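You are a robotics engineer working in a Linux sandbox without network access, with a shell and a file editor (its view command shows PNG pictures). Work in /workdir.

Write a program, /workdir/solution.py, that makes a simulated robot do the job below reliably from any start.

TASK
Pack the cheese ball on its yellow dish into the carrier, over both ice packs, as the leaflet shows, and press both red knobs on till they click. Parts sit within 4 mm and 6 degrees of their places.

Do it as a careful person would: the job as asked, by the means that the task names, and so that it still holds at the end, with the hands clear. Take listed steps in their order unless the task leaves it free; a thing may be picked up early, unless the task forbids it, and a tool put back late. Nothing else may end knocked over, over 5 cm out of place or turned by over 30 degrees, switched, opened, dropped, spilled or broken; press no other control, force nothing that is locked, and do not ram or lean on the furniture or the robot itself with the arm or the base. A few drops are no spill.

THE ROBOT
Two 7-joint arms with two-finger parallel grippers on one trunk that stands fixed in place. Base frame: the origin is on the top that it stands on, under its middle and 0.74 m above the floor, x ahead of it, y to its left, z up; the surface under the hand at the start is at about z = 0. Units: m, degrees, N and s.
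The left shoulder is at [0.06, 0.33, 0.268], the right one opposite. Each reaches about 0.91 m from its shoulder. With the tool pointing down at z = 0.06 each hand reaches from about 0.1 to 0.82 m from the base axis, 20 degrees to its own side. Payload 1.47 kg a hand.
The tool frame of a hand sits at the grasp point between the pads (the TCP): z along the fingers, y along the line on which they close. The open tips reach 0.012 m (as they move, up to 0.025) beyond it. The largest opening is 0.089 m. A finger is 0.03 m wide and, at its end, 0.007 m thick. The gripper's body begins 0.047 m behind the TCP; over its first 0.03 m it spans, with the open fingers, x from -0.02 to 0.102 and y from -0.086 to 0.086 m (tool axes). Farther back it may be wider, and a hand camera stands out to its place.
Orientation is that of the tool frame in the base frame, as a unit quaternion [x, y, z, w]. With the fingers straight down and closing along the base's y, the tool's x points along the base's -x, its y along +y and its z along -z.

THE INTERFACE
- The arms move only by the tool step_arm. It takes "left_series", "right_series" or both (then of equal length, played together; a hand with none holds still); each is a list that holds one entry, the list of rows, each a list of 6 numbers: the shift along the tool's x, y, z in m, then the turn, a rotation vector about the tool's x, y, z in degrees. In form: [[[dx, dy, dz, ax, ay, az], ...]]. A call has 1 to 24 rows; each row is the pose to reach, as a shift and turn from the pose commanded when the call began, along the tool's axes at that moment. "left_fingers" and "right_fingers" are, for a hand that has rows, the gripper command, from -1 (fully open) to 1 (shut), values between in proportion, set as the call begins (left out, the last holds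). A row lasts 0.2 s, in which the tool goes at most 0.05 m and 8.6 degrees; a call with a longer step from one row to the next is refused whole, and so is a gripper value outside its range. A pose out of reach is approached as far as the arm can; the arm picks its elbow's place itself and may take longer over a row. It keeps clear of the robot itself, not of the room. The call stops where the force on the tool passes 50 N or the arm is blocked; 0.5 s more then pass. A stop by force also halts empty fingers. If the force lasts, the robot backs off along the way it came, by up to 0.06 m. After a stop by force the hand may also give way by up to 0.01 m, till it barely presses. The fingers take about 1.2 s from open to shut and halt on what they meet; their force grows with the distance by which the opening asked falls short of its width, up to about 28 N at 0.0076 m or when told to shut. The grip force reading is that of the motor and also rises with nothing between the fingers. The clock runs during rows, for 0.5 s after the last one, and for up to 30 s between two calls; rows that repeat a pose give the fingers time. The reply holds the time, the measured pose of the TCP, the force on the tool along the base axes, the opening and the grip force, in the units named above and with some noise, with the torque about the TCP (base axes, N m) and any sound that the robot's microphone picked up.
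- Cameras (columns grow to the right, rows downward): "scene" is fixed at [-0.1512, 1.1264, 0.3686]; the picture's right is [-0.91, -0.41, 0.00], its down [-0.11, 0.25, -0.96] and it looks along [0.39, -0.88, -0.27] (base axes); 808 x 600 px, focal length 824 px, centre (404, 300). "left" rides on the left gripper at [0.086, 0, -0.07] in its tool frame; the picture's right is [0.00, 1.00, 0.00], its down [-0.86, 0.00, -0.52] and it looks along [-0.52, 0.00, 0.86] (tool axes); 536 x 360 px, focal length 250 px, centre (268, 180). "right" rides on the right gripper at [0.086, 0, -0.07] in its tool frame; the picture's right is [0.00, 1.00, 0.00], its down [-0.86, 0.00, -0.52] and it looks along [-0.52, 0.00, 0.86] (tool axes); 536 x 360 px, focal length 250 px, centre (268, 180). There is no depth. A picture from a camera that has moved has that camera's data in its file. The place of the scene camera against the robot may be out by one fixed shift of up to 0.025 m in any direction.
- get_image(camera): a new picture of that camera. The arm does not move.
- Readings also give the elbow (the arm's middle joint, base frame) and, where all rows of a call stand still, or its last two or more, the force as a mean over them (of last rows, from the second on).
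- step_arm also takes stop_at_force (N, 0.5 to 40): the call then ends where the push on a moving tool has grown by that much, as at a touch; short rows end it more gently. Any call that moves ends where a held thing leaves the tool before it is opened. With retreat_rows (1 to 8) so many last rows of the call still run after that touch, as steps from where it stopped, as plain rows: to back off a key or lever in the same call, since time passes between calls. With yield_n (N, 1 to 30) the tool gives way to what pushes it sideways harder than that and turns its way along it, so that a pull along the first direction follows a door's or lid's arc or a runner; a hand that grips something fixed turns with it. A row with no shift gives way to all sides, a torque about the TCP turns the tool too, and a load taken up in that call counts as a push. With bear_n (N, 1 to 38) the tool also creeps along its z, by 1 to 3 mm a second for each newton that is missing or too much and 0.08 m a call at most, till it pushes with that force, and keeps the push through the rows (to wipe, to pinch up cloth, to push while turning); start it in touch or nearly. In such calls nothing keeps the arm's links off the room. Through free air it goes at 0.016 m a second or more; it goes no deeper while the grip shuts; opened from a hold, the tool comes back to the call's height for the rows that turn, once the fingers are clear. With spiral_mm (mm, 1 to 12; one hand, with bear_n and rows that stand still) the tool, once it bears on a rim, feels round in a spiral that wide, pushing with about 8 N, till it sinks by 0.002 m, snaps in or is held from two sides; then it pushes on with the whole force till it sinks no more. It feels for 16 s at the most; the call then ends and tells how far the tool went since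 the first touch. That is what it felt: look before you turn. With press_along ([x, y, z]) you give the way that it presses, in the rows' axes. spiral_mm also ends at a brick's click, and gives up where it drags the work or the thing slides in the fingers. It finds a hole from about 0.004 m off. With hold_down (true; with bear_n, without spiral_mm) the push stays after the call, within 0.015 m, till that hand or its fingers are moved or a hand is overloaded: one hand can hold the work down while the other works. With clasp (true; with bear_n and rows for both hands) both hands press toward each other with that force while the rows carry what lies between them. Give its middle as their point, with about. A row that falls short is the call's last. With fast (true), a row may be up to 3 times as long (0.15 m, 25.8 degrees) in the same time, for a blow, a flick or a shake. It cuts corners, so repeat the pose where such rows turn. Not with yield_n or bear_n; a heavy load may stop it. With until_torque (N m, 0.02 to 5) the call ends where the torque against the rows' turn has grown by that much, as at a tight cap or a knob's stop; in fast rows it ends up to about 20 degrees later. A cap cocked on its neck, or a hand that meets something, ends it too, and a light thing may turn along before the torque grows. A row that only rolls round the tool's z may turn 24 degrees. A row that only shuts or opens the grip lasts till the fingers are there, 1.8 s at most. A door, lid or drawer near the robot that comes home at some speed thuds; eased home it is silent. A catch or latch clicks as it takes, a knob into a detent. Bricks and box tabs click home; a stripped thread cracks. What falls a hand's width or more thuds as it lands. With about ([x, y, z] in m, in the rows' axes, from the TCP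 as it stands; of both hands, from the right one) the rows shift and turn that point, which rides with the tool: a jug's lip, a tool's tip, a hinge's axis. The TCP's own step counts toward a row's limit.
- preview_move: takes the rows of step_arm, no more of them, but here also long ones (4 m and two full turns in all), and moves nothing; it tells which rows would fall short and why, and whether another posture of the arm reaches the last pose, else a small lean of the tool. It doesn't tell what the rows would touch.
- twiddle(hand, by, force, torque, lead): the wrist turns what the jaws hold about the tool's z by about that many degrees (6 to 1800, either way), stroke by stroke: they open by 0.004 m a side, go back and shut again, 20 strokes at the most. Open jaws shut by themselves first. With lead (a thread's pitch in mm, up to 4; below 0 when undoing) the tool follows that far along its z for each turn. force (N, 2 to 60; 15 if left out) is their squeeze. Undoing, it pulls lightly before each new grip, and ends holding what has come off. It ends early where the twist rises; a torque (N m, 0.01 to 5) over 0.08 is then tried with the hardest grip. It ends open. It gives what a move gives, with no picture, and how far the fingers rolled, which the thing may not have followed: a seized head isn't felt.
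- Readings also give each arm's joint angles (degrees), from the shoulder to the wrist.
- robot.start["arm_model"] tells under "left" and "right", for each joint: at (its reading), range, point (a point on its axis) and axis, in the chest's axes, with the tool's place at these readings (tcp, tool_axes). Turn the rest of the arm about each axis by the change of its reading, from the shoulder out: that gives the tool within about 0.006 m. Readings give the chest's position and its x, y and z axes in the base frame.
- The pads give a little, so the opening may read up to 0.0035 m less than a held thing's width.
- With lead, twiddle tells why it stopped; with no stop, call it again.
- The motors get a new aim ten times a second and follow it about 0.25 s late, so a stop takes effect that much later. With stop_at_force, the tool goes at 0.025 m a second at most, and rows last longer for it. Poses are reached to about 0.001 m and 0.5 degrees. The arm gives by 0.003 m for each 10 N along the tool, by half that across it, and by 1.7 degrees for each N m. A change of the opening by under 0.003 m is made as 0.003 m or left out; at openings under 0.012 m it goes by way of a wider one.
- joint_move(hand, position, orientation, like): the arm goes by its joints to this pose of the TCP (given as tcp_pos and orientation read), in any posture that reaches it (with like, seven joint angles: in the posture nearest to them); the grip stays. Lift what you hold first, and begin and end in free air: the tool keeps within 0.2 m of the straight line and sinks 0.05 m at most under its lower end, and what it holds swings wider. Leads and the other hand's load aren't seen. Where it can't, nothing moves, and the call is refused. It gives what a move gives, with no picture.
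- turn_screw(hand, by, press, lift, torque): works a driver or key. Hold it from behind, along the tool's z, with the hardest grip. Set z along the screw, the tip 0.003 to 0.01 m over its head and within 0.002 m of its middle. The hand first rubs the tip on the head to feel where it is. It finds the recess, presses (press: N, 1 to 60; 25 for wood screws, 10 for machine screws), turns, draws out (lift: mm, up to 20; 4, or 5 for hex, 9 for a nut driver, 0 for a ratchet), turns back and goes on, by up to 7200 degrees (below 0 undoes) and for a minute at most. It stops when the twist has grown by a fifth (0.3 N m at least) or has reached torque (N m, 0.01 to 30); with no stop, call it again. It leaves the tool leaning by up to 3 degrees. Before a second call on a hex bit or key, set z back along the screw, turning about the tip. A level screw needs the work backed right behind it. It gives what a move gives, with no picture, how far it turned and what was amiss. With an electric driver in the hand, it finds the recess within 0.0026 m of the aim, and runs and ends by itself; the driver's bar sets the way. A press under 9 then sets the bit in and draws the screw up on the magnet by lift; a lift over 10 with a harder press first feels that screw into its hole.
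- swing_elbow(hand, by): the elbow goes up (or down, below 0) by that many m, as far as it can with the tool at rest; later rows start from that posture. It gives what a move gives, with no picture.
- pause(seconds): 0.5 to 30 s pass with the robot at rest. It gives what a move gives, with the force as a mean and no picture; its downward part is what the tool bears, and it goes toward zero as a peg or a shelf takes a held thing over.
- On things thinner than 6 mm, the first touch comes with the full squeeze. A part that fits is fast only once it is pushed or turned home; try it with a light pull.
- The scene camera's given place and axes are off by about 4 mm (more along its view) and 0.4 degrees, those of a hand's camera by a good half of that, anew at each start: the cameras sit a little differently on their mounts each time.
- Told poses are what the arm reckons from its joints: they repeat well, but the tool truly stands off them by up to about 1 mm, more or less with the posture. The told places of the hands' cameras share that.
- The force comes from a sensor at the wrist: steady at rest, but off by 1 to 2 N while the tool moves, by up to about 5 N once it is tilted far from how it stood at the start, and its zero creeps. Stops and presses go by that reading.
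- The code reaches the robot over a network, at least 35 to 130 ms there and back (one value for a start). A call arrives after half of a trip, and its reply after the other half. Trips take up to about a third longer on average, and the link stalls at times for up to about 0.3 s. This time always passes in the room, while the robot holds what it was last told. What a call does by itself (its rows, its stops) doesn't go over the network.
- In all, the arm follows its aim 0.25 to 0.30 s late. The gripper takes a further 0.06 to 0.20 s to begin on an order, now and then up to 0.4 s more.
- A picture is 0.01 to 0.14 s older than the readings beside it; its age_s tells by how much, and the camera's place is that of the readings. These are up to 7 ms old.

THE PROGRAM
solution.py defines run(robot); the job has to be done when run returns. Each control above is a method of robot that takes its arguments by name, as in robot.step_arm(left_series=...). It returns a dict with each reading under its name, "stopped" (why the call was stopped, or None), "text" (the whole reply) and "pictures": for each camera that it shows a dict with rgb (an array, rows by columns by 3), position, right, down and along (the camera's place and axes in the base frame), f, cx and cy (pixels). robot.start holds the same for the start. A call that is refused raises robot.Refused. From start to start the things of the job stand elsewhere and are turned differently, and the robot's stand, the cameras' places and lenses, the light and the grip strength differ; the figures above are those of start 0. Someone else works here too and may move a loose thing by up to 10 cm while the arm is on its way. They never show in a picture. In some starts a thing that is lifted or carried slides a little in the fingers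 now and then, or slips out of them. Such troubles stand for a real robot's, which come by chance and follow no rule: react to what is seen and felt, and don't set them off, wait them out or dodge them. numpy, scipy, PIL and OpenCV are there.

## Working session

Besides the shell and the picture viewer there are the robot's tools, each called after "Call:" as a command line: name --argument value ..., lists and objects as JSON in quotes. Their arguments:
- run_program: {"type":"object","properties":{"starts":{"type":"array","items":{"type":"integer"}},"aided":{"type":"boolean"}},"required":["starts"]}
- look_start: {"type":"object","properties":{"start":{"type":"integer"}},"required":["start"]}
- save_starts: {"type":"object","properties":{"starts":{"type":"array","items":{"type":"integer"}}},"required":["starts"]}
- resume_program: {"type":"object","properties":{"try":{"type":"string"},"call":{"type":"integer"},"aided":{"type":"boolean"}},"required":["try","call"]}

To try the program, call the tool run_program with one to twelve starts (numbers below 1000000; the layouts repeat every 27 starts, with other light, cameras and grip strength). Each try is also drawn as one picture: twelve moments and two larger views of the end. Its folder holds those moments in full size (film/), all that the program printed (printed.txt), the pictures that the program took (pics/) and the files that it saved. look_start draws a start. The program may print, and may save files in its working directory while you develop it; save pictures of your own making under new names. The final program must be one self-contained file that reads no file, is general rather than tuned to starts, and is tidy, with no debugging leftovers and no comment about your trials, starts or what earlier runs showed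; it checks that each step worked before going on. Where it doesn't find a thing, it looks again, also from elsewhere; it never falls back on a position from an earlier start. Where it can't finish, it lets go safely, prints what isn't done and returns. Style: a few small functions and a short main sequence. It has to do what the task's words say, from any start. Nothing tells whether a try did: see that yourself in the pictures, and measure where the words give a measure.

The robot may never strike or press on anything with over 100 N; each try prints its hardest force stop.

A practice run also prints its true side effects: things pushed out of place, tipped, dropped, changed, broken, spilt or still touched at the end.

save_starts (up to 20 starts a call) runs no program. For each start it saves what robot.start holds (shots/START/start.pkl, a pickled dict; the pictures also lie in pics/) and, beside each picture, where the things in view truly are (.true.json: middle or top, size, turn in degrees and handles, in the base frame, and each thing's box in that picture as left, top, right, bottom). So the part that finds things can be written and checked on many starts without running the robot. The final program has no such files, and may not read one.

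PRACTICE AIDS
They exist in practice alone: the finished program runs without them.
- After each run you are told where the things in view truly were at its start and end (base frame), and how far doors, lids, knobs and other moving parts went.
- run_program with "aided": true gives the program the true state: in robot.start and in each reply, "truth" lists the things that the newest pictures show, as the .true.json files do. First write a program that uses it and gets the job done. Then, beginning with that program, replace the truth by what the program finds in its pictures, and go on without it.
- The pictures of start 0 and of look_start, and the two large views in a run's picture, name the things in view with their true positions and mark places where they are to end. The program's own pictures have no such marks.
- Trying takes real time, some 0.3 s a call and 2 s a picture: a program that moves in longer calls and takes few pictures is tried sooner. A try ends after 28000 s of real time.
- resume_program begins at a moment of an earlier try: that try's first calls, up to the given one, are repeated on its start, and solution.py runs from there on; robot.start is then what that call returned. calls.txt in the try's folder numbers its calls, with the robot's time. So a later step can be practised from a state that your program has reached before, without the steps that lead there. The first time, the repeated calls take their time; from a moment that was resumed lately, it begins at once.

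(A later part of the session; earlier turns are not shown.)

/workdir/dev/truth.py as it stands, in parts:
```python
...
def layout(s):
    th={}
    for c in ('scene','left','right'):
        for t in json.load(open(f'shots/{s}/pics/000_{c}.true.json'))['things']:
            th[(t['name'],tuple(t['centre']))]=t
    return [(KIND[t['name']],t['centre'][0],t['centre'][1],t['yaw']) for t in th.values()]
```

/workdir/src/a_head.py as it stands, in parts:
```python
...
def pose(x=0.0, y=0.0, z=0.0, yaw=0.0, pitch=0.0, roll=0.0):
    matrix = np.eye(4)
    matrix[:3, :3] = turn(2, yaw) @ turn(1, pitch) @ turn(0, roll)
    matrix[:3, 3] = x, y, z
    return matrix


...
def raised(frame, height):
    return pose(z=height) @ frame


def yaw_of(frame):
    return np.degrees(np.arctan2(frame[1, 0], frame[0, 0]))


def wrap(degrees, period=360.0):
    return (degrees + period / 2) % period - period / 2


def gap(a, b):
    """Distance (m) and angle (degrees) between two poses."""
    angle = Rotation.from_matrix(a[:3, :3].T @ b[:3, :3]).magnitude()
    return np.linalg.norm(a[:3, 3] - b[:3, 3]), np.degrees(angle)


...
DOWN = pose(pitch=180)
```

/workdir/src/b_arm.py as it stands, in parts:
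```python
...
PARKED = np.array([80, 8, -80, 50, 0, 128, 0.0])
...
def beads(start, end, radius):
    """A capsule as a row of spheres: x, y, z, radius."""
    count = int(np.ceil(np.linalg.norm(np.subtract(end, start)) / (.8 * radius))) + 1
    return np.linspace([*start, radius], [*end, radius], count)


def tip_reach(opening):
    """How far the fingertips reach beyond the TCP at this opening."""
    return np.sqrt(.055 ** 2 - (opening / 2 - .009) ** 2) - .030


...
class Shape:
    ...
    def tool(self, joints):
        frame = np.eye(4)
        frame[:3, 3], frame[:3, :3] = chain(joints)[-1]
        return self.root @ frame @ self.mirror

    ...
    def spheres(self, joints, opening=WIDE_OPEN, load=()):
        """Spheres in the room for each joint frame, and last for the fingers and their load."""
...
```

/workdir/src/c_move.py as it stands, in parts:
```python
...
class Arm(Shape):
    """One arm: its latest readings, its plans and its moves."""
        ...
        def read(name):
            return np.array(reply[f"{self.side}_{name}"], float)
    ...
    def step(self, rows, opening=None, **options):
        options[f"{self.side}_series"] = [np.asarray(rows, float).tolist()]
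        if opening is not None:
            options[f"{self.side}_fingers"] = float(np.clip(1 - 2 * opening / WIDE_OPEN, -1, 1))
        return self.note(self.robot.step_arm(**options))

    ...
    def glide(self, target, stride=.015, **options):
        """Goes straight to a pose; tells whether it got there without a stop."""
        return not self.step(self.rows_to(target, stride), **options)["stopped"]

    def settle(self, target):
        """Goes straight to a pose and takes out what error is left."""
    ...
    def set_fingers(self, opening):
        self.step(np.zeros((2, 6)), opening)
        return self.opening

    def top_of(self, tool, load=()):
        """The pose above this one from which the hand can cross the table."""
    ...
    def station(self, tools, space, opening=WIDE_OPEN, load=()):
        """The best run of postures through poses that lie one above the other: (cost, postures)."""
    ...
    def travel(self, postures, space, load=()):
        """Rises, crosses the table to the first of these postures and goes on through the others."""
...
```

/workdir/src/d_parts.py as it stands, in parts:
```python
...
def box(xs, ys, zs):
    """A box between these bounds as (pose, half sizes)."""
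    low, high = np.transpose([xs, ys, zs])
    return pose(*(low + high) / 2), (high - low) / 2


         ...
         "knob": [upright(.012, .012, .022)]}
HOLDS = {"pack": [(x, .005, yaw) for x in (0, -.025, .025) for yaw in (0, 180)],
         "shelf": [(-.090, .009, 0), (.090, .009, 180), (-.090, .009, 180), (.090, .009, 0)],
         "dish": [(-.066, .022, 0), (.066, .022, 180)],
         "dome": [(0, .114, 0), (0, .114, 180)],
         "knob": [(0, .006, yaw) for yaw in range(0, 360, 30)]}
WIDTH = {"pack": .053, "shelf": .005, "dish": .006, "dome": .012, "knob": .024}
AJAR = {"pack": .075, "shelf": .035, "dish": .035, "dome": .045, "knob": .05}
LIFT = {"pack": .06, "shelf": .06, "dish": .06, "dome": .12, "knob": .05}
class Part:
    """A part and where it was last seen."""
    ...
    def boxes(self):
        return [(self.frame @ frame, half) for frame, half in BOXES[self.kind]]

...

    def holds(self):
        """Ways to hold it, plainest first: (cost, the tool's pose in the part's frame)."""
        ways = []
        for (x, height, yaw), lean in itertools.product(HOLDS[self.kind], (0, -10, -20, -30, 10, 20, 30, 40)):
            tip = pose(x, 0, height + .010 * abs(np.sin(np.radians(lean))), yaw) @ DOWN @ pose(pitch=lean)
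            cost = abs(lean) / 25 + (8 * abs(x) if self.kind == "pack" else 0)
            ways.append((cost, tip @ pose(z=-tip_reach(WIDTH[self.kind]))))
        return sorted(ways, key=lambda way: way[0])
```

```bash
cd /workdir && cat dev/t2.py dev/rect.py dev/fitdims.py; cat runs/005_start9/log.txt | cut -c1-260 | head -70; ls runs/005_start9
```

```text
import sys,time; sys.path.insert(0,'dev'); from truth import *
exec(''.join(open(f'src/{f}.py').read() for f in('a_head','b_arm','c_move','d_parts')))
np.set_printoptions(precision=3,suppress=True,linewidth=200)
POLE=np.vstack([beads((0,0,0),(0,0,.06),.045),beads((-.07,0,.09),(.04,0,.09),.025),beads((0,0,.1),(-.14,0,.65),.022)])
class R: pass
for s in range(27):
    R.start=pickle.load(open(f'shots/{s}/start.pkl','rb'))
    A={k:Arm(R,k) for k in('left','right')}
    lay=layout(s); lf=[l for l in lay if l[0]=='leaflet'][0]; y0=round((lf[2]+.004)*10)/10-.004
    parts=[Part(k,pose(x,y,0,yaw)) for k,x,y,yaw in lay if k!='leaflet']
    room=[box((.74,9),(-9,9),(-1,9)),box((-9,9),(-9,y0-.585),(-1,9)),box((.11,9),(y0+.575,9),(-1,.17)),box((.2,9),(y0+.7,9),(0,.47)),(pose(lf[1],lf[2],.133,lf[3]+90,36),np.array([.003,.21,.165]))]
    for p in parts:
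        if p.kind=='base': continue
        if min(np.linalg.norm(p.frame[:2,3]-(.06,y)) for y in(.33,-.33))>.23 and p.frame[1,3]>y0-.49: continue
        res=[];t=time.time()
        for side,a in A.items():
            o=A['left' if side=='right' else 'right']
            sp=dict(solid=room+[b for q in parts if q is not p for b in q.boxes()],work=[box((-9,9),(-9,9),(-1,0))]+p.boxes(),robot=np.vstack([POLE]+o.spheres(PARKED)))
            for c,h in p.holds():
                if res and c>min(r[0] for r in res): break
                T=p.frame@h; H=raised(T,LIFT[p.kind])
                k,run=a.station([T,H,a.top_of(H,p.load(h))],sp,AJAR[p.kind])
                if k<9: res.append((c+k,c,side,run[0].round(0).astype(int).tolist(),a.clearance(run,sp,AJAR[p.kind]).min().round(3),round(np.degrees(np.arcsin(-T[2,0])))))
        b=min(res,key=lambda r:r[0]) if res else None
        if not b or b[0]>.9: print(s,p.kind,p.frame[:2,3],b and (round(b[0],2),)+b[2:],round(time.time()-t,1))
import pickle,sys,cv2,numpy as np,json
def load(png):
    c={k:np.array(v) if isinstance(v,list) else v for k,v in json.load(open(png[:-4]+'.json')).items()}
    c['rgb']=cv2.imread(png)[:,:,::-1].copy(); return c
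def proj(c,P):
    d=P-c['position']; z=d@c['along']; return np.stack([c['cx']+c['f']*(d@c['right'])/z,c['cy']+c['f']*(d@c['down'])/z],-1),z
def rect(c,x0,x1,y0,y1,res,z=0,pose=(0,0,0),grid=.1):
    X,Y=np.meshgrid(np.arange(x0,x1,res),np.arange(y1,y0,-res)); a=np.radians(pose[2])
    P=np.stack([pose[0]+np.cos(a)*X-np.sin(a)*Y,pose[1]+np.sin(a)*X+np.cos(a)*Y,X*0+z],-1)
    uv,d=proj(c,P); uv[d<0]=-9; uv=(uv-.5).astype(np.float32)
    im=cv2.remap(c['rgb'][:,:,::-1],uv[...,0],uv[...,1],cv2.INTER_CUBIC); o=im.copy()
    for g in np.arange(np.ceil(x0/grid),x1/grid)*grid:
        u=int(round((g-x0)/res)); cv2.line(o,(u,0),(u,9999),(0,255,255),1); cv2.putText(im,f'{g*1000:.0f}',(u,10),0,.33,(0,0,255));cv2.putText(o,f'{g*1000:.0f}',(u,10),0,.33,(0,0,255))
    for g in np.arange(np.ceil(y0/grid),y1/grid)*grid:
        v=int(round((y1-g)/res)); cv2.line(o,(0,v),(9999,v),(0,255,255),1); cv2.putText(im,f'{g*1000:.0f}',(0,v),0,.33,(0,0,255));cv2.putText(o,f'{g*1000:.0f}',(0,v),0,.33,(0,0,255))
    return cv2.addWeighted(im,.75,o,.25,0)
def tile(ims,cols,out='dev/m.png'):
    ims=list(ims)
    while len(ims)%cols: ims.append(ims[0]*0)
    cv2.imwrite(out,np.vstack([np.hstack(ims[i:i+cols]) for i in range(0,len(ims),cols)]))
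if __name__=='__main__':
    ims=[]
    for s in map(int,sys.argv[1:]):
        c=pickle.load(open(f'shots/{s}/start.pkl','rb'))['pictures']['scene']
        im=rect(c,-.2,1.0,-1,.9,.004); cv2.putText(im,str(s),(30,40),0,.8,(255,0,0),2); ims.append(im)
    tile(ims,5)
import sys,pickle,time; sys.path.insert(0,'dev'); from rect import load,tile
exec(''.join(open(f'src/{f}.py').read() for f in('a_head','b_arm','d_parts','e_see')))
from scipy.optimize import least_squares
np.set_printoptions(precision=2,suppress=True,linewidth=200)
class FA: 
    def __init__(s): s.mount=np.eye(4); s.opening=.0889
NOM=np.eye(4); NOM[:3,:3]=Rotation.from_matrix(np.c_[[0,1,0],[-.857,0,-.515],[-.515,0,.857]]).as_matrix(); NOM[:3,3]=.0856,0,-.0706
def mk(pic,arm,opening=.0889):
    C=pose(*pic['position']); C[:3,:3]=Rotation.from_matrix(np.c_[pic['right'],pic['down'],pic['along']]).as_matrix()
    arm.at=C@inv(NOM); arm.opening=opening; return View(pic,arm)
def draw(view,items,sc=2,crop=None):
    im=cv2.resize(np.clip(view.rgb[...,::-1]*1.2,0,255).astype(np.uint8),None,fx=sc,fy=sc,interpolation=cv2.INTER_CUBIC)
    cs,_=cv2.findContours(cv2.resize(view.hidden,None,fx=sc,fy=sc,interpolation=0),cv2.RETR_LIST,1); cv2.drawContours(im,cs,-1,(255,0,255),1)
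    for pieces,T in items:
        for col,pts,sp,n in outline(view,pieces,inv(view.camera)@T):
            o=edge_offsets(view,col,sp,n,3)
            for p,e in zip(sp,o): cv2.circle(im,tuple(np.round((p+.5)*sc-.5).astype(int).tolist()),0,(0,255,0) if abs(e)<.6 else (0,255,255) if abs(e)<1.2 else (0,0,255),-1 if sc<2 else 2)
    return im
def bundle(obs,models,dims,free,arms,reaches=(8,5,3,3,2,2),mountsig=(.0025,)*3+(.005,)*3,verbose=True):
    """obs: list of dict(kind,T,views). dims: dict name->value (mm)"""
    names=list(free)
    for reach in reaches:
        base={k:models[k](dims) for k in {o['kind'] for o in obs}}
        dd={n:{k:models[k]({**dims,n:dims[n]+.01}) for k in base} for n in names}
        nA=len(arms); N=len(names)+6*nA+3*len(obs); J=[];r=[];tag=[]
        for io,o in enumerate(obs):
            P=base[o['kind']]; V=np.vstack([c for _,c in P])
            dV={n:(np.vstack([c for _,c in dd[n][o['kind']]])-V)/.01 for n in names}
            for v in o['views']:
                pl=inv(v.camera)@o['T']; ia=[a is v.arm for a in arms].index(True)
                # samples with vertex attribution through extra coordinates
                parts=outline(v,P,pl)
                for col,pts,sp,n in parts:
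                    e=edge_offsets(v,col,sp,n,reach); ok=~np.isnan(e)
                    if not ok.any(): continue
                    pts,sp,n,e=pts[ok],sp[ok],n[ok],e[ok]
                    j=np.zeros((len(e),N)); f=lambda m,p=pts:np.sum((v.pixels(carry(m,p))-sp)*n,1)
                    for k in range(6): j[:,len(names)+6*ia+k]=f(inv(nudge(1e-6*np.eye(6)[k]))@pl)/1e-6
                    for k,a in enumerate((0,1,5)): j[:,len(names)+6*nA+3*io+k]=f(pl@nudge(1e-6*np.eye(6)[a]))/1e-6
                    # find the piece and hull segment of each point
                    off=0;best=np.full(len(pts),9.);I=np.zeros((len(pts),2),int);Tt=np.zeros(len(pts))
                    for _,c in P:
                        order=cv2.convexHull(v.pixels(carry(pl,c)).astype(np.float32),returnPoints=False).ravel(); a=c[order];b=np.roll(a,-1,0)
                        t=np.clip(np.einsum('pij,ij->pi',pts[:,None]-a,b-a)/(np.sum((b-a)**2,1)+1e-15),0,1); d=np.linalg.norm(pts[:,None]-a-t[...,None]*(b-a),axis=2); m=d.argmin(1); dm=d.min(1); u=dm<best
                        best[u]=dm[u]; I[u]=off+np.c_[order[m],np.roll(order,-1)[m]][u]; Tt[u]=t[np.arange(len(pts)),m][u]; off+=len(c)
                    for k,nm in enumerate(names):
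                        if np.any(dV[nm]): j[:,k]=f(pl,pts+.01*(dV[nm][I[:,0]]*(1-Tt[:,None])+dV[nm][I[:,1]]*Tt[:,None]))/.01
                    J.append(j);r.append(e);tag+=[o['kind']]*len(e)
        J=np.vstack(J);r=np.concatenate(r); sig=np.r_[[3.]*len(names),list(mountsig)*nA,[.01,.01,.05]*len(obs)]
        cur=np.zeros(N)
        for ia,a in enumerate(arms): cur[len(names)+6*ia:len(names)+6*ia+6]=np.r_[a.mount[:3,3],Rotation.from_matrix(a.mount[:3,:3]).as_rotvec()]
        ch=np.zeros(N)
        for sc in np.geomspace(reach,max(.5,reach/5),6):
            w=.3/(1+((r-J@ch)/sc)**2)**2; H=J.T@(J*w[:,None])+np.diag(sig**-2); ch=np.linalg.solve(H,J.T@(w*r)-cur/sig**2)
        for k,nm in enumerate(names): dims[nm]+=ch[k]
        for ia,a in enumerate(arms): a.mount=a.mount@nudge(ch[len(names)+6*ia:len(names)+6*ia+6])
        for io,o in enumerate(obs):
            c=ch[len(names)+6*nA+3*io:][:3]; o['T']=o['T']@nudge([c[0],c[1],0,0,0,c[2]])
    res=r-J@ch; tag=np.array(tag); sd=np.sqrt(np.diag(inv(H)))
    if verbose:
        print({k:(len(res[tag==k]),float(np.median(np.abs(res[tag==k])).round(2))) for k in set(tag.tolist())})
        print(', '.join(f'{n}={dims[n]:.1f}~{sd[k]:.1f}' for k,n in enumerate(names)))
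        for a in arms: print('mount',a.mount[:3,3]*1000,Rotation.from_matrix(a.mount[:3,:3]).as_rotvec(degrees=True))
D=dict(bx=110,by=85,br=14,bz=40.5,bfx=105,bfy=80,bfz=5,ex=149,ey=22,ez=40,ez0=35,px=135,pr=4.5,pz=58,
 ix=75,iy=26.5,ir=5,ib=3,iz=22,
 sx=104.5,sy=79.5,sr=8,sz=4,hx=78,hy=52,hr=8,
 dr=57,dz=11,dz0=9,fx0=57,fx1=74,fz=40,fy=3,fx2=68,fz2=20,fx3=54,fz3=12,cr=44,cz=51,
 kr=12,kz0=15,kz1=21,kb=10,
 hxx=32,hz=131,hrr=6,lx=40,lz=123,lz0=106,tx0=112,tx=148.5,ty=20,tz=4,thx=135,thr=5.5)
def sc(f): return lambda d:f(type('D',(),{k:v/1000 for k,v in d.items()}))
MODELS=dict(
 base=sc(lambda d:[('teal',np.vstack([slab(d.bx,d.by,d.br,d.bz),slab(d.bx,d.by,d.br,d.bfz),slab(d.bfx,d.bfy,.01,0)]))]+at_both_ends(('teal',block((.108,d.ex),(-d.ey,d.ey),(d.ez0,d.ez))),('teal',ring(d.pr,.04,d.px),ring(d.pr,d.pz,d.px),ring(.002,.061,d.px)))),
 pack=sc(lambda d:[('blue',np.vstack([slab(d.ix,d.iy,d.ir,z) for z in(d.ib,d.iz-d.ib)]+[slab(d.ix-d.ib,d.iy-d.ib,.002,z) for z in(0,d.iz)]))]),
 shelf=sc(lambda d:[('white',slab(d.sx,d.sy,d.sr,d.sz))]+at_both_ends(('hole',ring(d.hr,d.sz,d.hx,d.hy)),('hole',ring(d.hr,d.sz,d.hx,-d.hy)),('cover',block((.08,.1),(-.003,.003),(.004,.036))))),
 dish=sc(lambda d:[('yellow',np.vstack([ring(d.dr,d.dz,count=48),ring(d.dr,d.dz0,count=48)])),('cover',orb(d.cr,0,d.cz))]+at_both_ends(('yellow',*[block([x],(-d.fy,d.fy),[z]) for x,z in((d.fx0,d.fz),(d.fx1,d.fz),(d.fx2,d.fz2),(d.fx3,d.fz3))]))),
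 knob=sc(lambda d:[('red',np.vstack([ring(d.kr,d.kz0),ring(d.kr,d.kz1),ring(.0105,.022)])),('red',np.vstack([ring(d.kb,0),ring(d.kb,.016)]))]),
 dome=sc(lambda d:[('teal',np.vstack([orb(d.hrr,d.hxx,d.hz),orb(d.hrr,-d.hxx,d.hz)]))]+at_both_ends(('teal',orb(d.hrr,d.hxx,d.hz),orb(d.hrr,d.lx,d.lz)),('teal',orb(d.hrr,d.lx,d.lz),ring(d.hrr,d.lz0,d.lx)),('white',block((d.tx0,d.tx),(-d.ty,d.ty),[d.tz])),('hole',ring(d.thr,d.tz,d.thx)))))
if __name__=='__main__':
    P='runs/004_start1/pics/'; L,R=FA(),FA(); L9,R9=FA(),FA()
    V={n:mk(load(P+f'{n:03d}_{s}.png'),a) for s,a,ns in(('right',R,(7,12,18,22,24,27,30,33,35,37)),('left',L,(46,48,50,53,55))) for n in ns}
    S=pickle.load(open('runs/005_start9/shots.pkl','rb')); W=[mk(s['pic'],L9 if s['side']=='left' else R9) for s in S]
    O=lambda k,x,y,yaw,vs:dict(kind=k,T=pose(x,y,0,yaw),views=[V[v] if isinstance(v,int) else v for v in vs])
    obs=[O('base',.402,.068,-98,(7,12,18,22,24,27,33,48,50,53)),O('pack',.204,.16,-36,(24,48)),O('pack',.203,.453,155,(48,53,55)),O('shelf',.502,-.28,-33,(22,27,30,33,35,37)),O('dome',.392,.472,-93,(46,48,50,53,55)),O('knob',.251,-.044,0,(24,27,33)),O('knob',.325,-.173,0,(24,27,33,35,37)),
     O('dish',.219,-.086,-142,W),O('base',.4,.181,-87,W),O('pack',.16,.153,46,W[:4]),O('knob',.298,-.37,0,W[4:7]),O('knob',.253,-.297,0,W[4:])]
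    bundle(obs,MODELS,D,list(D),[L,R,L9,R9])
    for o in obs: print(o['kind'],o['T'][:2,3]*1000,round(yaw_of(o['T']),2))
    it=lambda v:[(MODELS[o['kind']](D),o['T']) for o in obs if any(v is x for x in o['views'])]
    tile([draw(v,it(v),1.5) for v in (V[27],V[30],V[50],V[55],W[3],W[4])],2)
    pickle.dump(D,open('dev/D.pkl','wb'))
1 2.1 join l [0.4636, 0.3261, 0.414] q [77, -15, -63, 90, -14, 104, -69] 3.4 F [-0.4, -0.5, 0.0] M [0.06, -0.06, -0.03] w 0.0889 0.1  ['head pan, tilt: [18.5, 62.4]']
2 4.3 join l [0.418, 0.2852, 0.5849] q [78, 7, -76, 50, -1, 128, 1] 3.5 F [-0.1, 0.3, -0.3] M [-0.01, -0.03, 0.0] w 0.0889 0.1  ['head pan, tilt: [18.5, 62.4]']
3 get_image left
4 5.3 join r [0.3854, -0.0675, 0.3085] q [37, -12, 2, 116, 0, 76, -141] 0.4 F [-0.1, 0.0, -0.1] M [0.0, -0.02, 0.0] w 0.0889 0.0  ['head pan, tilt: [18.5, 62.4]']
5 7.5 join r [0.47, -0.1893, 0.4373] q [50, -2, -31, 83, 1, 102, -71] 8.9 F [-0.3, 0.3, -0.2] M [-0.04, -0.04, 0.0] w 0.0889 0.1  ['head pan, tilt: [18.5, 62.4]']
6 9.9 join r [0.4172, -0.2855, 0.5848] q [78, 6, -75, 50, -2, 128, 2] 4.7 F [-0.1, 0.3, 0.0] M [-0.04, -0.01, 0.0] w 0.0889 0.1  ['head pan, tilt: [18.5, 62.4]']
7 get_image right
8 11.0 join l [0.4048, 0.2882, 0.5847] q [90, -3, -72, 54, -13, 129, 10] 3.4 F [0.4, -0.1, -0.3] M [0.03, 0.06, 0.01] w 0.0889 0.1  ['head pan, tilt: [18.5, 62.4]']
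9 12.1 join l [0.4169, 0.2855, 0.5846] q [79, 8, -79, 50, 0, 128, 0] 1.4 F [-0.5, -0.2, -0.1] M [0.03, -0.08, -0.01] w 0.0889 0.0  ['head pan, tilt: [18.5, 62.4]']
station [ 0.219 -0.086  0.14 ] 0.35868061541741114 [[-16.0, -72.0, 64.0, 154.0, 59.0, 85.0, 150.0], [-16.0, -72.0, 64.0, 154.0, 59.0, 85.0, 150.0], [-19.0, -73.0, 54.0, 146.0, 51.0, 94.0, 150.0]]
10 13.4 join r [0.4047, -0.2886, 0.585] q [89, -3, -71, 54, -13, 128, 10] 5.2 F [-0.2, 0.0, -0.2] M [-0.01, -0.03, 0.0] w 0.0889 0.1  ['head pan, tilt: [18.5, 62.4]']
11 15.4 join r [0.3268, -0.119, 0.5698] q [52, -9, -12, 67, 0, 120, 58] 1.8 F [0.1, 0.4, -0.1] M [-0.06, 0.0, 0.0] w 0.0889 0.1  ['head pan, tilt: [18.5, 62.4]']
12 17.3 join r [0.1396, 0.0321, 0.5073] q [20, -16, 43, 80, 12, 111, 106] 0.2 F [-0.1, 0.5, -0.1] M [-0.08, -0.02, 0.01] w 0.0889 0.2  ['head pan, tilt: [18.5, 62.4]']
13 18.8 join r [0.1292, 0.0061, 0.3632] q [0, -44, 49, 113, 31, 102, 128] 0.4 F [-0.1, 0.3, 0.0] M [-0.04, -0.01, 0.01] w 0.0889 0.1  ['head pan, tilt: [18.5, 62.4]']
14 20.3 join r [0.2188, -0.0863, 0.2093] q [-18, -72, 54, 146, 50, 93, 151] 1.4 F [-0.2, 0.2, 0.2] M [-0.03, -0.02, 0.0] w 0.0889 0.0  ['head pan, tilt: [18.5, 62.4]']
15 21.3 join r [0.2189, -0.0865, 0.1404] q [-15, -71, 64, 154, 59, 84, 150] 1.2 F [-0.6, 0.6, -0.1] M [-0.08, -0.08, 0.0] w 0.0889 0.1  ['head pan, tilt: [18.5, 62.4]']
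16 get_image right
17 22.5 join l [0.4049, 0.2878, 0.5842] q [93, -4, -74, 54, -14, 129, 11] 1.3 F [-0.2, -0.5, -0.1] M [0.07, -0.02, 0.0] w 0.0889 0.0  ['head pan, tilt: [18.5, 62.4]']
18 23.6 join l [0.4177, 0.2851, 0.5843] q [80, 8, -80, 50, 0, 128, 0] 0.3 F [-0.3, -0.3, 0.0] M [0.02, -0.06, -0.01] w 0.0889 0.1  ['head pan, tilt: [18.5, 62.4]']
station [ 0.2559 -0.1333  0.11  ] 0.15379897545630067 [[19.0, -30.0, 22.0, 164.0, 28.0, 48.0, 70.0], [19.0, -30.0, 22.0, 164.0, 28.0, 48.0, 70.0], [10.0, -42.0, 23.0, 153.0, 27.0, 71.0, 70.0]]
19 24.7 join r [0.2186, -0.0869, 0.2101] q [-16, -70, 53, 147, 49, 91, 152] 0.7 F [0.2, 0.2, -0.5] M [-0.03, 0.04, 0.0] w 0.0889 0.1  ['head pan, tilt: [18.5, 62.4]']
20 27.1 join r [0.256, -0.1329, 0.2094] q [10, -42, 24, 153, 27, 71, 70] 0.2 F [-0.3, 0.4, -0.4] M [-0.05, -0.04, 0.0] w 0.0889 0.0  ['head pan, tilt: [18.5, 62.4]']
21 28.6 join r [0.2556, -0.1331, 0.1102] q [18, -30, 23, 164, 29, 48, 70] 0.5 F [-0.1, 0.3, -0.4] M [-0.03, -0.02, -0.01] w 0.0889 0.1  ['head pan, tilt: [18.5, 62.4]']
22 get_image right
23 30.1 join r [0.2553, -0.1332, 0.21] q [17, -41, 18, 153, 23, 70, 74] 0.6 F [-0.3, 0.0, 0.2] M [-0.01, -0.04, -0.01] w 0.0889 0.0  ['head pan, tilt: [18.5, 62.4]']
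24 31.3 join r [0.3221, -0.0949, 0.2498] q [27, -24, 13, 136, 6, 68, 87] 1.3 F [0.0, 0.2, -0.3] M [-0.03, 0.01, 0.0] w 0.0889 0.1  ['head pan, tilt: [18.5, 62.4]']
25 33.0 join r [0.4465, -0.1859, 0.4131] q [51, -8, -31, 93, 3, 98, 43] 3.0 F [-0.2, 0.5, -0.5] M [-0.06, -0.03, -0.01] w 0.0889 0.0  ['head pan, tilt: [18.5, 62.4]']
26 34.7 join r [0.4179, -0.2857, 0.5851] q [79, 6, -76, 50, -2, 128, 1] 4.0 F [-0.2, 0.2, -0.4] M [-0.03, -0.01, 0.0] w 0.0889 0.0  ['head pan, tilt: [18.5, 62.4]']
station [ 0.2426 -0.0675  0.14  ] 0.5251632950312932 [[-29.0, -19.0, 91.0, 131.0, 24.0, 52.0, 85.0], [-29.0, -19.0, 91.0, 131.0, 24.0, 52.0, 85.0], [-15.0, -22.0, 74.0, 125.0, 23.0, 64.0, 85.0]]
27 35.9 join l [0.4053, 0.2878, 0.5839] q [95, -4, -75, 54, -14, 129, 11] 2.7 F [-0.3, -0.3, 0.2] M [0.02, -0.04, -0.01] w 0.0889 0.0  ['head pan, tilt: [18.5, 62.4]']
28 37.7 join l [0.4023, 0.1356, 0.5215] q [56, -9, -23, 77, -1, 107, 35] 2.6 F [0.0, -0.3, -0.1] M [0.04, -0.03, 0.0] w 0.0889 0.0  ['head pan, tilt: [18.5, 62.4]']
29 39.4 join l [0.3153, -0.0162, 0.4264] q [21, -16, 25, 101, 11, 85, 61] 0.3 F [-0.1, -0.6, -0.3] M [0.07, -0.01, 0.01] w 0.0889 0.1  ['head pan, tilt: [18.5, 62.4]']
30 41.2 join l [0.2426, -0.0676, 0.2095] q [-15, -21, 74, 125, 23, 63, 85] 0.7 F [-0.2, -0.4, 0.1] M [0.05, -0.03, 0.0] w 0.0889 0.1  ['head pan, tilt: [18.5, 62.4]']
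31 42.4 join l [0.2426, -0.0676, 0.1404] q [-29, -20, 92, 130, 25, 52, 84] 0.8 F [-0.1, -0.5, 0.2] M [0.05, -0.01, 0.01] w 0.0889 0.0  ['head pan, tilt: [18.5, 62.4]']
32 get_image left
33 43.6 join r [0.405, -0.2881, 0.5849] q [90, -3, -71, 54, -14, 128, 11] 9.1 F [-0.6, 0.3, -0.2] M [-0.03, -0.08, 0.01] w 0.0889 0.1  ['head pan, tilt: [18.5, 62.4]']
34 44.7 join r [0.4176, -0.2862, 0.5842] q [80, 7, -78, 50, -2, 128, 1] 2.3 F [-0.4, 0.4, -0.1] M [-0.07, -0.04, 0.0] w 0.0889 0.1  ['head pan, tilt: [18.5, 62.4]']
station [ 0.2978 -0.0244  0.11  ] 0.1682912021787955 [[-2.0, 6.0, 51.0, 135.0, 22.0, 45.0, 70.0], [-2.0, 6.0, 51.0, 135.0, 22.0, 45.0, 70.0], [11.0, -7.0, 34.0, 127.0, 27.0, 63.0, 70.0]]
35 45.8 join l [0.2424, -0.0681, 0.2102] q [-18, -25, 76, 124, 27, 65, 82] 0.3 F [0.0, -0.4, -0.3] M [0.06, 0.0, 0.0] w 0.0889 0.1  ['head pan, tilt: [18.5, 62.4]']
36 47.5 join l [0.2978, -0.0245, 0.2084] q [11, -7, 34, 128, 27, 63, 70] 0.1 F [0.3, -0.5, -0.1] M [0.06, 0.05, -0.04] w 0.0889 0.0  ['head pan, tilt: [18.5, 62.4]']
37 48.7 join l [0.2981, -0.0242, 0.1098] q [-1, 6, 49, 135, 23, 45, 70] 1.8 F [0.1, -0.5, -0.5] M [0.05, 0.03, -0.02] w 0.0889 0.1  ['head pan, tilt: [18.5, 62.4]']
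38 get_image left
39 50.0 join l [0.2982, -0.0235, 0.2089] q [-2, -8, 46, 127, 29, 64, 68] 3.4 F [-0.4, -0.6, -0.4] M [0.06, -0.04, -0.02] w 0.0889 0.2  ['head pan, tilt: [18.5, 62.4]']
40 51.7 join l [0.4093, 0.0392, 0.35] q [22, -3, 8, 101, 20, 86, 45] 3.4 F [-0.2, -0.8, -0.5] M [0.09, -0.01, -0.02] w 0.0889 0.0  ['head pan, tilt: [18.5, 62.4]']
41 53.4 join l [0.4695, 0.171, 0.4576] q [48, 2, -33, 76, 9, 106, 23] 4.4 F [-0.6, -0.6, -0.2] M [0.07, -0.09, 0.0] w 0.0889 0.0  ['head pan, tilt: [18.5, 62.4]']
42 55.0 join l [0.4176, 0.2863, 0.585] q [78, 7, -76, 50, -2, 128, 1] 4.2 F [-0.4, -0.2, -0.3] M [0.05, -0.07, -0.01] w 0.0889 0.0  ['head pan, tilt: [18.5, 62.4]']
station [ 0.1821 -0.0387  0.11  ] 0.15290098681982736 [[25.0, -22.0, 49.0, 153.0, 10.0, 48.0, -65.0], [25.0, -22.0, 49.0, 153.0, 10.0, 48.0, -65.0], [39.0, -29.0, 31.0, 143.0, 6.0, 67.0, -65.0]]
43 56.2 join r [0.4071, -0.2875, 0.5835] q [82, -2, -65, 54, -12, 128, 9] 2.8 F [0.6, 1.1, -1.0] M [-0.15, 0.1, -0.01] w 0.0889 0.0  ['head pan, tilt: [18.5, 62.4]']
44 58.0 join r [0.3515, -0.0876, 0.4288] q [58, -15, -16, 99, -2, 98, -28] 2.0 F [-0.2, 0.8, 0.0] M [-0.11, -0.03, 0.0] w 0.0889 0.0  ['head pan, tilt: [18.5, 62.4]']
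45 59.7 join r [0.1818, -0.0391, 0.2099] q [40, -29, 30, 143, 6, 67, -65] 0.8 F [-0.3, 0.2, -0.1] M [-0.03, -0.04, 0.0] w 0.0889 0.1  ['head pan, tilt: [18.5, 62.4]']
46 60.9 join r [0.1817, -0.0382, 0.1101] q [23, -22, 50, 152, 11, 48, -65] 1.3 F [-0.1, 0.4, -0.5] M [-0.06, 0.0, -0.01] w 0.0889 0.1  ['head pan, tilt: [18.5, 62.4]']
47 get_image right
48 62.1 join l [0.4051, 0.2889, 0.5848] q [89, -2, -72, 54, -13, 128, 10] 7.8 F [0.2, -0.4, -0.3] M [0.06, 0.03, 0.0] w 0.0889 0.1  ['head pan, tilt: [18.5, 62.4]']
49 63.1 join l [0.4177, 0.2854, 0.5842] q [79, 7, -78, 50, -1, 128, 1] 2.5 F [-0.1, -0.3, 0.1] M [0.04, -0.01, 0.0] w 0.0889 0.1  ['head pan, tilt: [18.5, 62.4]']
station [ 0.219 -0.086  0.14 ] 0.39005690934550896 [[-19.0, -20.0, 80.0, 135.0, 6.0, 77.0, 150.0], [-19.0, -20.0, 80.0, 135.0, 6.0, 77.0, 150.0], [-3.0, -20.0, 63.0, 129.0, 3.0, 88.0, 150.0]]
50 64.4 join r [0.1819, -0.0378, 0.2096] q [28, -33, 40, 143, 12, 68, -70] 1.6 F [0.1, 0.2, -0.6] M [-0.04, -0.01, -0.01] w 0.0889 0.0  ['head pan, tilt: [18.5, 62.4]']
51 67.4 join r [0.2018, -0.0626, 0.2022] q [13, -26, 51, 136, 7, 78, 40] 0.6 F [0.5, 0.4, -0.3] M [-0.08, 0.06, -0.02] w 0.0889 0.0  ['head pan, tilt: [18.5, 62.4]']
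52 70.4 join r [0.2192, -0.0857, 0.2069] q [-4, -20, 63, 129, 3, 88, 150] 0.6 F [0.0, 1.0, -0.3] M [-0.15, 0.01, 0.01] w 0.0889 0.0  ['head pan, tilt: [18.5, 62.4]']
53 71.6 join r [0.2188, -0.0861, 0.1399] q [-19, -21, 81, 135, 7, 77, 149] 0.9 F [0.4, 0.4, -0.4] M [-0.07, 0.07, -0.03] w 0.0889 0.0  ['head pan, tilt: [18.5, 62.4]']
54 get_image right
55 72.9 join l [0.4056, 0.2876, 0.584] q [81, -2, -65, 54, -12, 128, 9] 4.7 F [-0.2, -0.5, -0.4] M [0.05, -0.04, 0.0] w 0.0889 0.1  ['head pan, tilt: [18.5, 62.4]']
56 74.0 join l [0.4174, 0.2845, 0.5846] q [77, 7, -76, 50, -1, 128, 1] 4.0 F [-0.1, -0.6, -0.3] M [0.08, -0.02, -0.01] w 0.0889 0.0  ['head pan, tilt: [18.5, 62.4]']
57 75.6 step r [0.2189, -0.0862, 0.1399] q [-19, -21, 80, 135, 7, 77, 149]  F [0.7, 0.4, -0.3] M [-0.08, 0.09, -0.05] w 0.0499 0.0 {'right_fingers': -0.12359550561797761} ['head pan, tilt: [18.5, 62.4]']
station [ 0.17 -0.33  0.06] 3.084582998516789 [[106.0, 43.0, -133.0, 176.0, -136.0, -45.0, 110.0], [102.0, 62.0, -145.0, 167.0, -148.0, -73.0, 110.0], [100.0, 64.0, -150.0, 160.0, -153.0, -82.0, 110.0]]
58 77.5 join r [0.2189, -0.086, 0.2072] q [-12, -28, 69, 129, 9, 89, 143] 0.4 F [0.4, 0.7, -0.2] M [-0.1, 0.05, -0.02] w 0.0499 0.0  ['head pan, tilt: [18.5, 62.4]']
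59 79.1 join r [0.2727, -0.0105, 0.294] q [25, -15, 29, 118, 4, 81, 125] 0.3 F [0.4, 0.2, -0.4] M [-0.05, 0.05, -0.01] w 0.0499 0.0  ['head pan, tilt: [18.5, 62.4]']
60 80.7 join r [0.3578, 0.0374, 0.2981] q [54, -1, -3, 107, 0, 74, 106] 7.9 F [0.0, 0.3, -0.5] M [-0.04, 0.0, 0.0] w 0.0499 0.2  ['head pan, tilt: [18.5, 62.4]']
61 82.6 join r [0.637, -0.1023, 0.2338] q [69, 15, -46, 117, -48, 22, 116] 1.3 F [-0.5, 1.1, 0.6] M [-0.09, -0.03, -0.07] w 0.0499 0.1  ['head pan, tilt: [18.5, 62.4]']
62 84.4 join r [0.5794, -0.2074, 0.1828] q [82, 31, -86, 126, -97, -28, 125] 1.0 F [-0.1, 0.2, -0.2] M [-0.02, -0.03, -0.03] w 0.0499 0.1  ['head pan, tilt: [18.5, 62.4]']
63 86.3 join r [0.2868, -0.3153, 0.2503] q [92, 52, -129, 137, -142, -83, 130] 3.8 F [0.0, -0.1, -0.5] M [0.03, 0.01, 0.0] w 0.0499 0.0  ['head pan, tilt: [18.5, 62.4]']
calls.txt
film
film.png
log.txt
pics
printed.txt
shots.pkl
solution.py
```

View /workdir/start0/pics/000_scene.png

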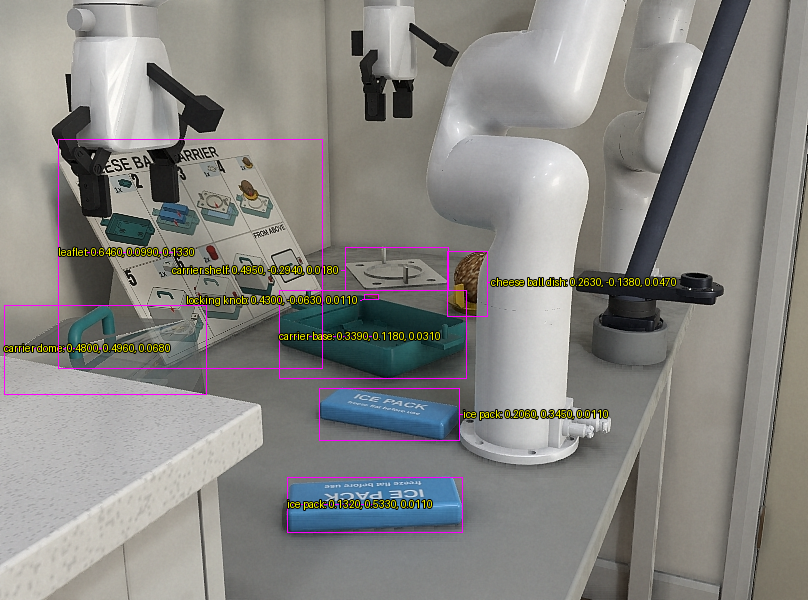

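```bash
cd /workdir && python - <<'E'
import re
s=open('src/d_parts.py').read()
a=s.index('HOLDS = {'); b=s.index('WIDTH = ')
s=s[:a]+'''HOLDS = {"pack": [(0, .007), (-.02, .007), (.02, .007)], "shelf": [(-.087, .010), (.087, .010)],
         "dish": [(-.066, .024)], "dome": [(0, .116)], "knob": [(0, .007)]}
'''+s[b:]
a=s.index('    def holds(self):')
s=s[:a]+'''    def holds(self):
        """Ways to hold it, plainest first: (cost, the tool's pose in the part's frame)."""
        ways = []
        for (x, height), lean in itertools.product(HOLDS[self.kind], (0, -10, -20, -30, 10, 20, 30, 40)):
            tip = pose(x, 0, height + .010 * abs(np.sin(np.radians(lean)))) @ DOWN @ pose(pitch=lean)
            cost = abs(lean) / 25 + 10 * abs(x - HOLDS[self.kind][0][0]) ** .5 / 8
            ways.append((cost, tip @ pose(z=-tip_reach(WIDTH[self.kind]))))
        return sorted(ways, key=lambda way: way[0])

    def twins(self, frame):
        """The frames in which it looks the same as in this one."""
        return [frame @ pose(yaw=yaw) for yaw in range(0, 360, 20 if self.kind == "knob" else 180)]
'''
open('src/d_parts.py','w').write(s)
E
cat > dev/hook.py <<'E'

# ---- dev hooks
import pickle as _pk
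_LOG=open('log.txt','w')
def log(*a):
    print(*a,file=_LOG); _LOG.flush()
np.set_printoptions(precision=4,suppress=True,linewidth=200)
class Spy:
    def __init__(s,robot): s._r=robot; s.start=robot.start; s.Refused=robot.Refused; s.n=0; s.shots=[]; s.last=robot.start; s.truth={}
    def __getattr__(s,name):
        f=getattr(s._r,name)
        def g(**k):
            s.n+=1
            try: r=f(**k)
            except s.Refused as e:
                log(s.n,name,'REFUSED',e,{a:b for a,b in k.items() if 'series' not in a}); raise
            side=k.get('hand') or k.get('camera') or ('left' if 'left_series' in k else 'right')
            if name=='preview_move': log(s.n,name,r['text'][:400]); return r
            if name=='get_image' or side not in('left','right'):
                log(s.n,name,side,'shot',len(s.shots))
                s.shots.append(dict(n=s.n,side=side,pic=dict(r['pictures'][side]),truth=r.get('truth'),rd={a:b for a,b in s.last.items() if a not in('pictures','text','truth','arm_model')}))
                return r
            s.last=r
            extra=[l for l in r['text'].split('\n') if not l.startswith(('left_','right_','clock','chest','left joints','right joints','head pan','truth'))]
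            dq=np.abs(np.array(k['like'])-r[side+'_joint angles']).max().round(1) if 'like' in k else ''
            log(s.n,f"{r['clock']:.1f}",name[:4],side[0],r[side+'_tcp_pos'],*(('q',np.round(r[side+'_joint angles']).astype(int).tolist(),dq) if 'like' in k else ()),'F',r[side+'_wrist_force'],*(('M',r[side+'_wrist_torque'],'w',r[side+'_gripper_width'],r[side+'_finger_force']) if 'like' not in k else ()),{a:(round(b,3) if isinstance(b,float) else b) for a,b in k.items() if a not in('left_series','right_series','hand','position','orientation','like')} or '',extra or '')
            return r
        return g
    def dump(s): _pk.dump(s.shots,open('shots.pkl','wb'))
E
cat > dev/e2.py <<'E'
KIND={'carrier base':'base','ice pack':'pack','carrier shelf':'shelf','cheese ball dish':'dish','carrier dome':'dome','locking knob':'knob','leaflet':'leaflet'}
POLE=np.vstack([beads((0,0,0),(0,0,.06),.045),beads((-.07,0,.09),(.04,0,.09),.025),beads((0,0,.1),(-.14,0,.65),.022)])
TABLE=box((-9,9),(-9,9),(-1,0))
SEATS=[('pack',pose(0,.04,.004)),('pack',pose(0,-.04,.004)),('shelf',pose(z=.030)),('dish',pose(z=.034)),('dome',pose(z=.0405)),('knob',pose(.133,0,.0445)),('knob',pose(-.133,0,.0445))]
def run(robot):
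    robot=Spy(robot)
    try: go(robot)
    finally: robot.dump()
def go(robot):
    A=[Arm(robot,k) for k in('left','right')]
    th={}
    def snap(a):
        r=robot.get_image(camera=a.side); return r['truth']
    def show(tr,kinds):
        for t in tr:
            if KIND[t['name']] in kinds: log('    ',t['name'],np.array(t['centre']),t['yaw'],t.get('tilt'),t.get('foot_top_z'))
    for t in robot.start['truth']: th[(t['name'],tuple(t['centre']))]=t
    lf=[t for t in th.values() if t['name']=='leaflet'][0]; y0=round((lf['centre'][1]+.004)*10)/10-.004
    room=[box((.74,9),(-9,9),(-1,9)),box((-9,9),(-9,y0-.585),(-1,9)),box((.11,9),(y0+.575,9),(-1,.17)),box((.2,9),(y0+.7,9),(0,.47)),(pose(*lf['centre'][:2],.133,lf['yaw']+90,36),np.array([.003,.21,.165]))]
    parts=[]
    def space(a,work=()):
        o=A[a is A[0]]
        return dict(solid=room+[b for q in parts if q not in work for b in q.boxes()],work=[TABLE]+[b for q in work for b in q.boxes()],robot=np.vstack([POLE]+o.spheres(PARKED if a.plan else o.joints)))
    def park(a):
        a.plan=False
        if gap(a.at,a.tool(PARKED))[0]>.02: a.travel([PARKED],space(a))
    for a in A:
        park(a)
        for t in snap(a): th[(t['name'],tuple(t['centre']))]=t
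    parts+=[Part(KIND[t['name']],pose(*t['centre'][:2],0,t['yaw'])) for t in th.values() if t['name']!='leaflet']
    base=[p for p in parts if p.kind=='base'][0]; done=[base]
    for kind,seat in SEATS:
        goal=base.frame@seat; best=(np.inf,)
        for p in parts:
            if p.kind!=kind or p in done: continue
            for a in A:
                a.plan=True
                for c,h in p.holds():
                    if c>best[0]: break
                    load=p.load(h); ends=[]
                    for frame,work,op in ((p.frame,[p],AJAR[kind]),(goal,done+[p],WIDTH[kind]+.01)):
                        opts=[]
                        for f in p.twins(frame):
                            T=f@h; H=raised(T,LIFT[kind])
                            opts.append((*a.station([T,H,a.top_of(H,load)],space(a,work),op),f))
                        ends.append(min(opts,key=lambda o:o[0]))
                    tot=c+ends[0][0]+ends[1][0]
                    if tot<best[0]: best=(tot,p,a,h,ends)
                a.plan=False
        if len(best)==1: log('NO PLAN',kind); continue
        tot,p,a,h,((_,r1,f1),(_,r2,f2))=best; load=p.load(h)
        log('=====',kind,a.side,round(tot,2),'lean',np.degrees(np.arcsin(h[2,0])).round(),h[:3,3],r1[0].round(),r2[0].round())
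        park(A[a is A[0]])
        a.travel(r1[:0:-1],space(a,[p]))
        tr=snap(a); show(tr,[kind])
        t=min([t for t in tr if KIND[t['name']]==kind],key=lambda t:np.linalg.norm(t['centre'][:2]-f1[:2,3]))
        f1=pose(*t['centre'][:2],0,yaw_of(f1)+(0 if kind=='knob' else wrap(t['yaw']-yaw_of(f1),180)))
        T=f1@h
        a.set_fingers(AJAR[kind]); a.settle(raised(T,.04)); snap(a)
        a.glide(T,.005,stop_at_force=10)
        a.set_fingers(0); a.step(np.zeros((3,6))); show(snap(a),[kind])
        a.glide(raised(T,LIFT[kind]),.008); a.step(np.zeros((3,6))); show(snap(a),[kind])
        a.travel(r2[:0:-1],space(a,done+[p]),load)
        T=f2@h
        a.settle(raised(T,LIFT[kind])); show(snap(a),[kind,'base'])
        a.settle(raised(T,.035)); show(snap(a),[kind]); log('goal',f2[:3,3],yaw_of(f2),'tcp',T[:3,3])
        a.glide(raised(T,-.006),.002,stop_at_force=6); a.step(np.zeros((3,6))); show(snap(a),[kind])
        if kind=='knob':
            for n in (10,20,30):
                a.step(np.zeros((8,6)),bear_n=n); show(snap(a),[kind])
        a.set_fingers(WIDTH[kind]+(.01 if kind=='pack' else .02))
        a.glide(raised(a.at,.06),.01); p.frame=f2; done.append(p); show(snap(a),[kind,'base'])
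    for a in A: park(a)
E
cat > dev/mk.sh <<'E'
#!/bin/bash
cd /workdir; cat src/a_head.py src/b_arm.py src/c_move.py src/d_parts.py src/e_see.py dev/hook.py "$1" > solution.py
E
chmod +x dev/mk.sh; dev/mk.sh dev/e2.py; python -c "import ast;ast.parse(open('solution.py').read())"; python - <<'E'
import sys; sys.path.insert(0,'dev'); from truth import *
for s in (0,5,6,7): print(s,[(k,x,y,round(w)) for k,x,y,w in layout(s)])
E
```

```text
0 [('base', 0.339, 0.118, 162), ('pack', 0.206, 0.345, -179), ('pack', 0.132, 0.533, 29), ('shelf', 0.495, -0.294, 129), ('dish', 0.263, -0.138, -107), ('dome', 0.48, 0.496, -70), ('knob', 0.43, -0.063, -111), ('leaflet', 0.646, 0.099, -90)]
5 [('base', 0.401, 0.009, -87), ('pack', 0.23, -0.077, -86), ('pack', 0.106, 0.191, -129), ('shelf', 0.414, -0.275, -84), ('dish', 0.213, -0.269, 160), ('dome', 0.341, 0.351, -89), ('knob', 0.407, -0.494, 118), ('leaflet', 0.636, -0.004, -90)]
6 [('base', 0.304, -0.224, 5), ('pack', 0.203, 0.034, 16), ('pack', 0.166, 0.2, 27), ('shelf', 0.56, -0.573, 134), ('dish', 0.189, -0.583, -87), ('dome', 0.491, 0.195, 137), ('knob', 0.31, -0.729, 37), ('knob', 0.222, -0.367, -11), ('leaflet', 0.636, -0.204, -90)]
7 [('base', 0.369, -0.11, -88), ('pack', 0.11, -0.027, -95), ('pack', 0.146, 0.174, 104), ('shelf', 0.512, -0.489, -12), ('dish', 0.201, -0.22, 93), ('dome', 0.428, 0.283, -6), ('knob', 0.314, -0.464, -21), ('leaflet', 0.636, -0.104, -90)]
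```

Call:
run_program --starts '[0]' --aided true

```text
start 0: the program ran to its end; ended at 331 s after 277 calls; force stops 0; side effects: none; picture: runs/006_start0/film.png
truly, at the start (base frame, m): carrier base middle [0.339, 0.118, 0.031], turned 162.0 degrees; ice pack middle [0.206, 0.345, 0.011], turned -179.0 degrees; ice pack middle [0.132, 0.533, 0.011], turned 29.0 degrees; carrier shelf middle [0.495, -0.294, 0.018], turned 129.0 degrees; cheese ball dish middle [0.263, -0.138, 0.047], turned -107.0 degrees; carrier dome middle [0.48, 0.496, 0.068], turned -70.0 degrees; locking knob middle [0.43, -0.063, 0.011], turned -111.0 degrees; leaflet middle [0.646, 0.099, 0.133], turned -90.0 degrees
truly, at the end (base frame, m): carrier base middle [0.342, 0.121, 0.031], turned 163.0 degrees; ice pack middle [0.329, 0.084, 0.016], turned 163.0 degrees; ice pack middle [0.355, 0.159, 0.016], turned -17.0 degrees; carrier shelf middle [0.341, 0.118, 0.054], turned -18.0 degrees; cheese ball dish middle [0.341, 0.123, 0.087], turned -23.0 degrees; carrier dome middle [0.332, 0.098, 0.11], turned 163.0 degrees; locking knob middle [0.215, 0.161, 0.058], turned 122.0 degrees; locking knob middle [0.455, 0.07, 0.058], turned -7.0 degrees
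truly, parts that move: microwave time dial turns from 0 (shut) to 330 (open) degrees: 0 at the start, 0 to 0 on the way, 0 at the end
```

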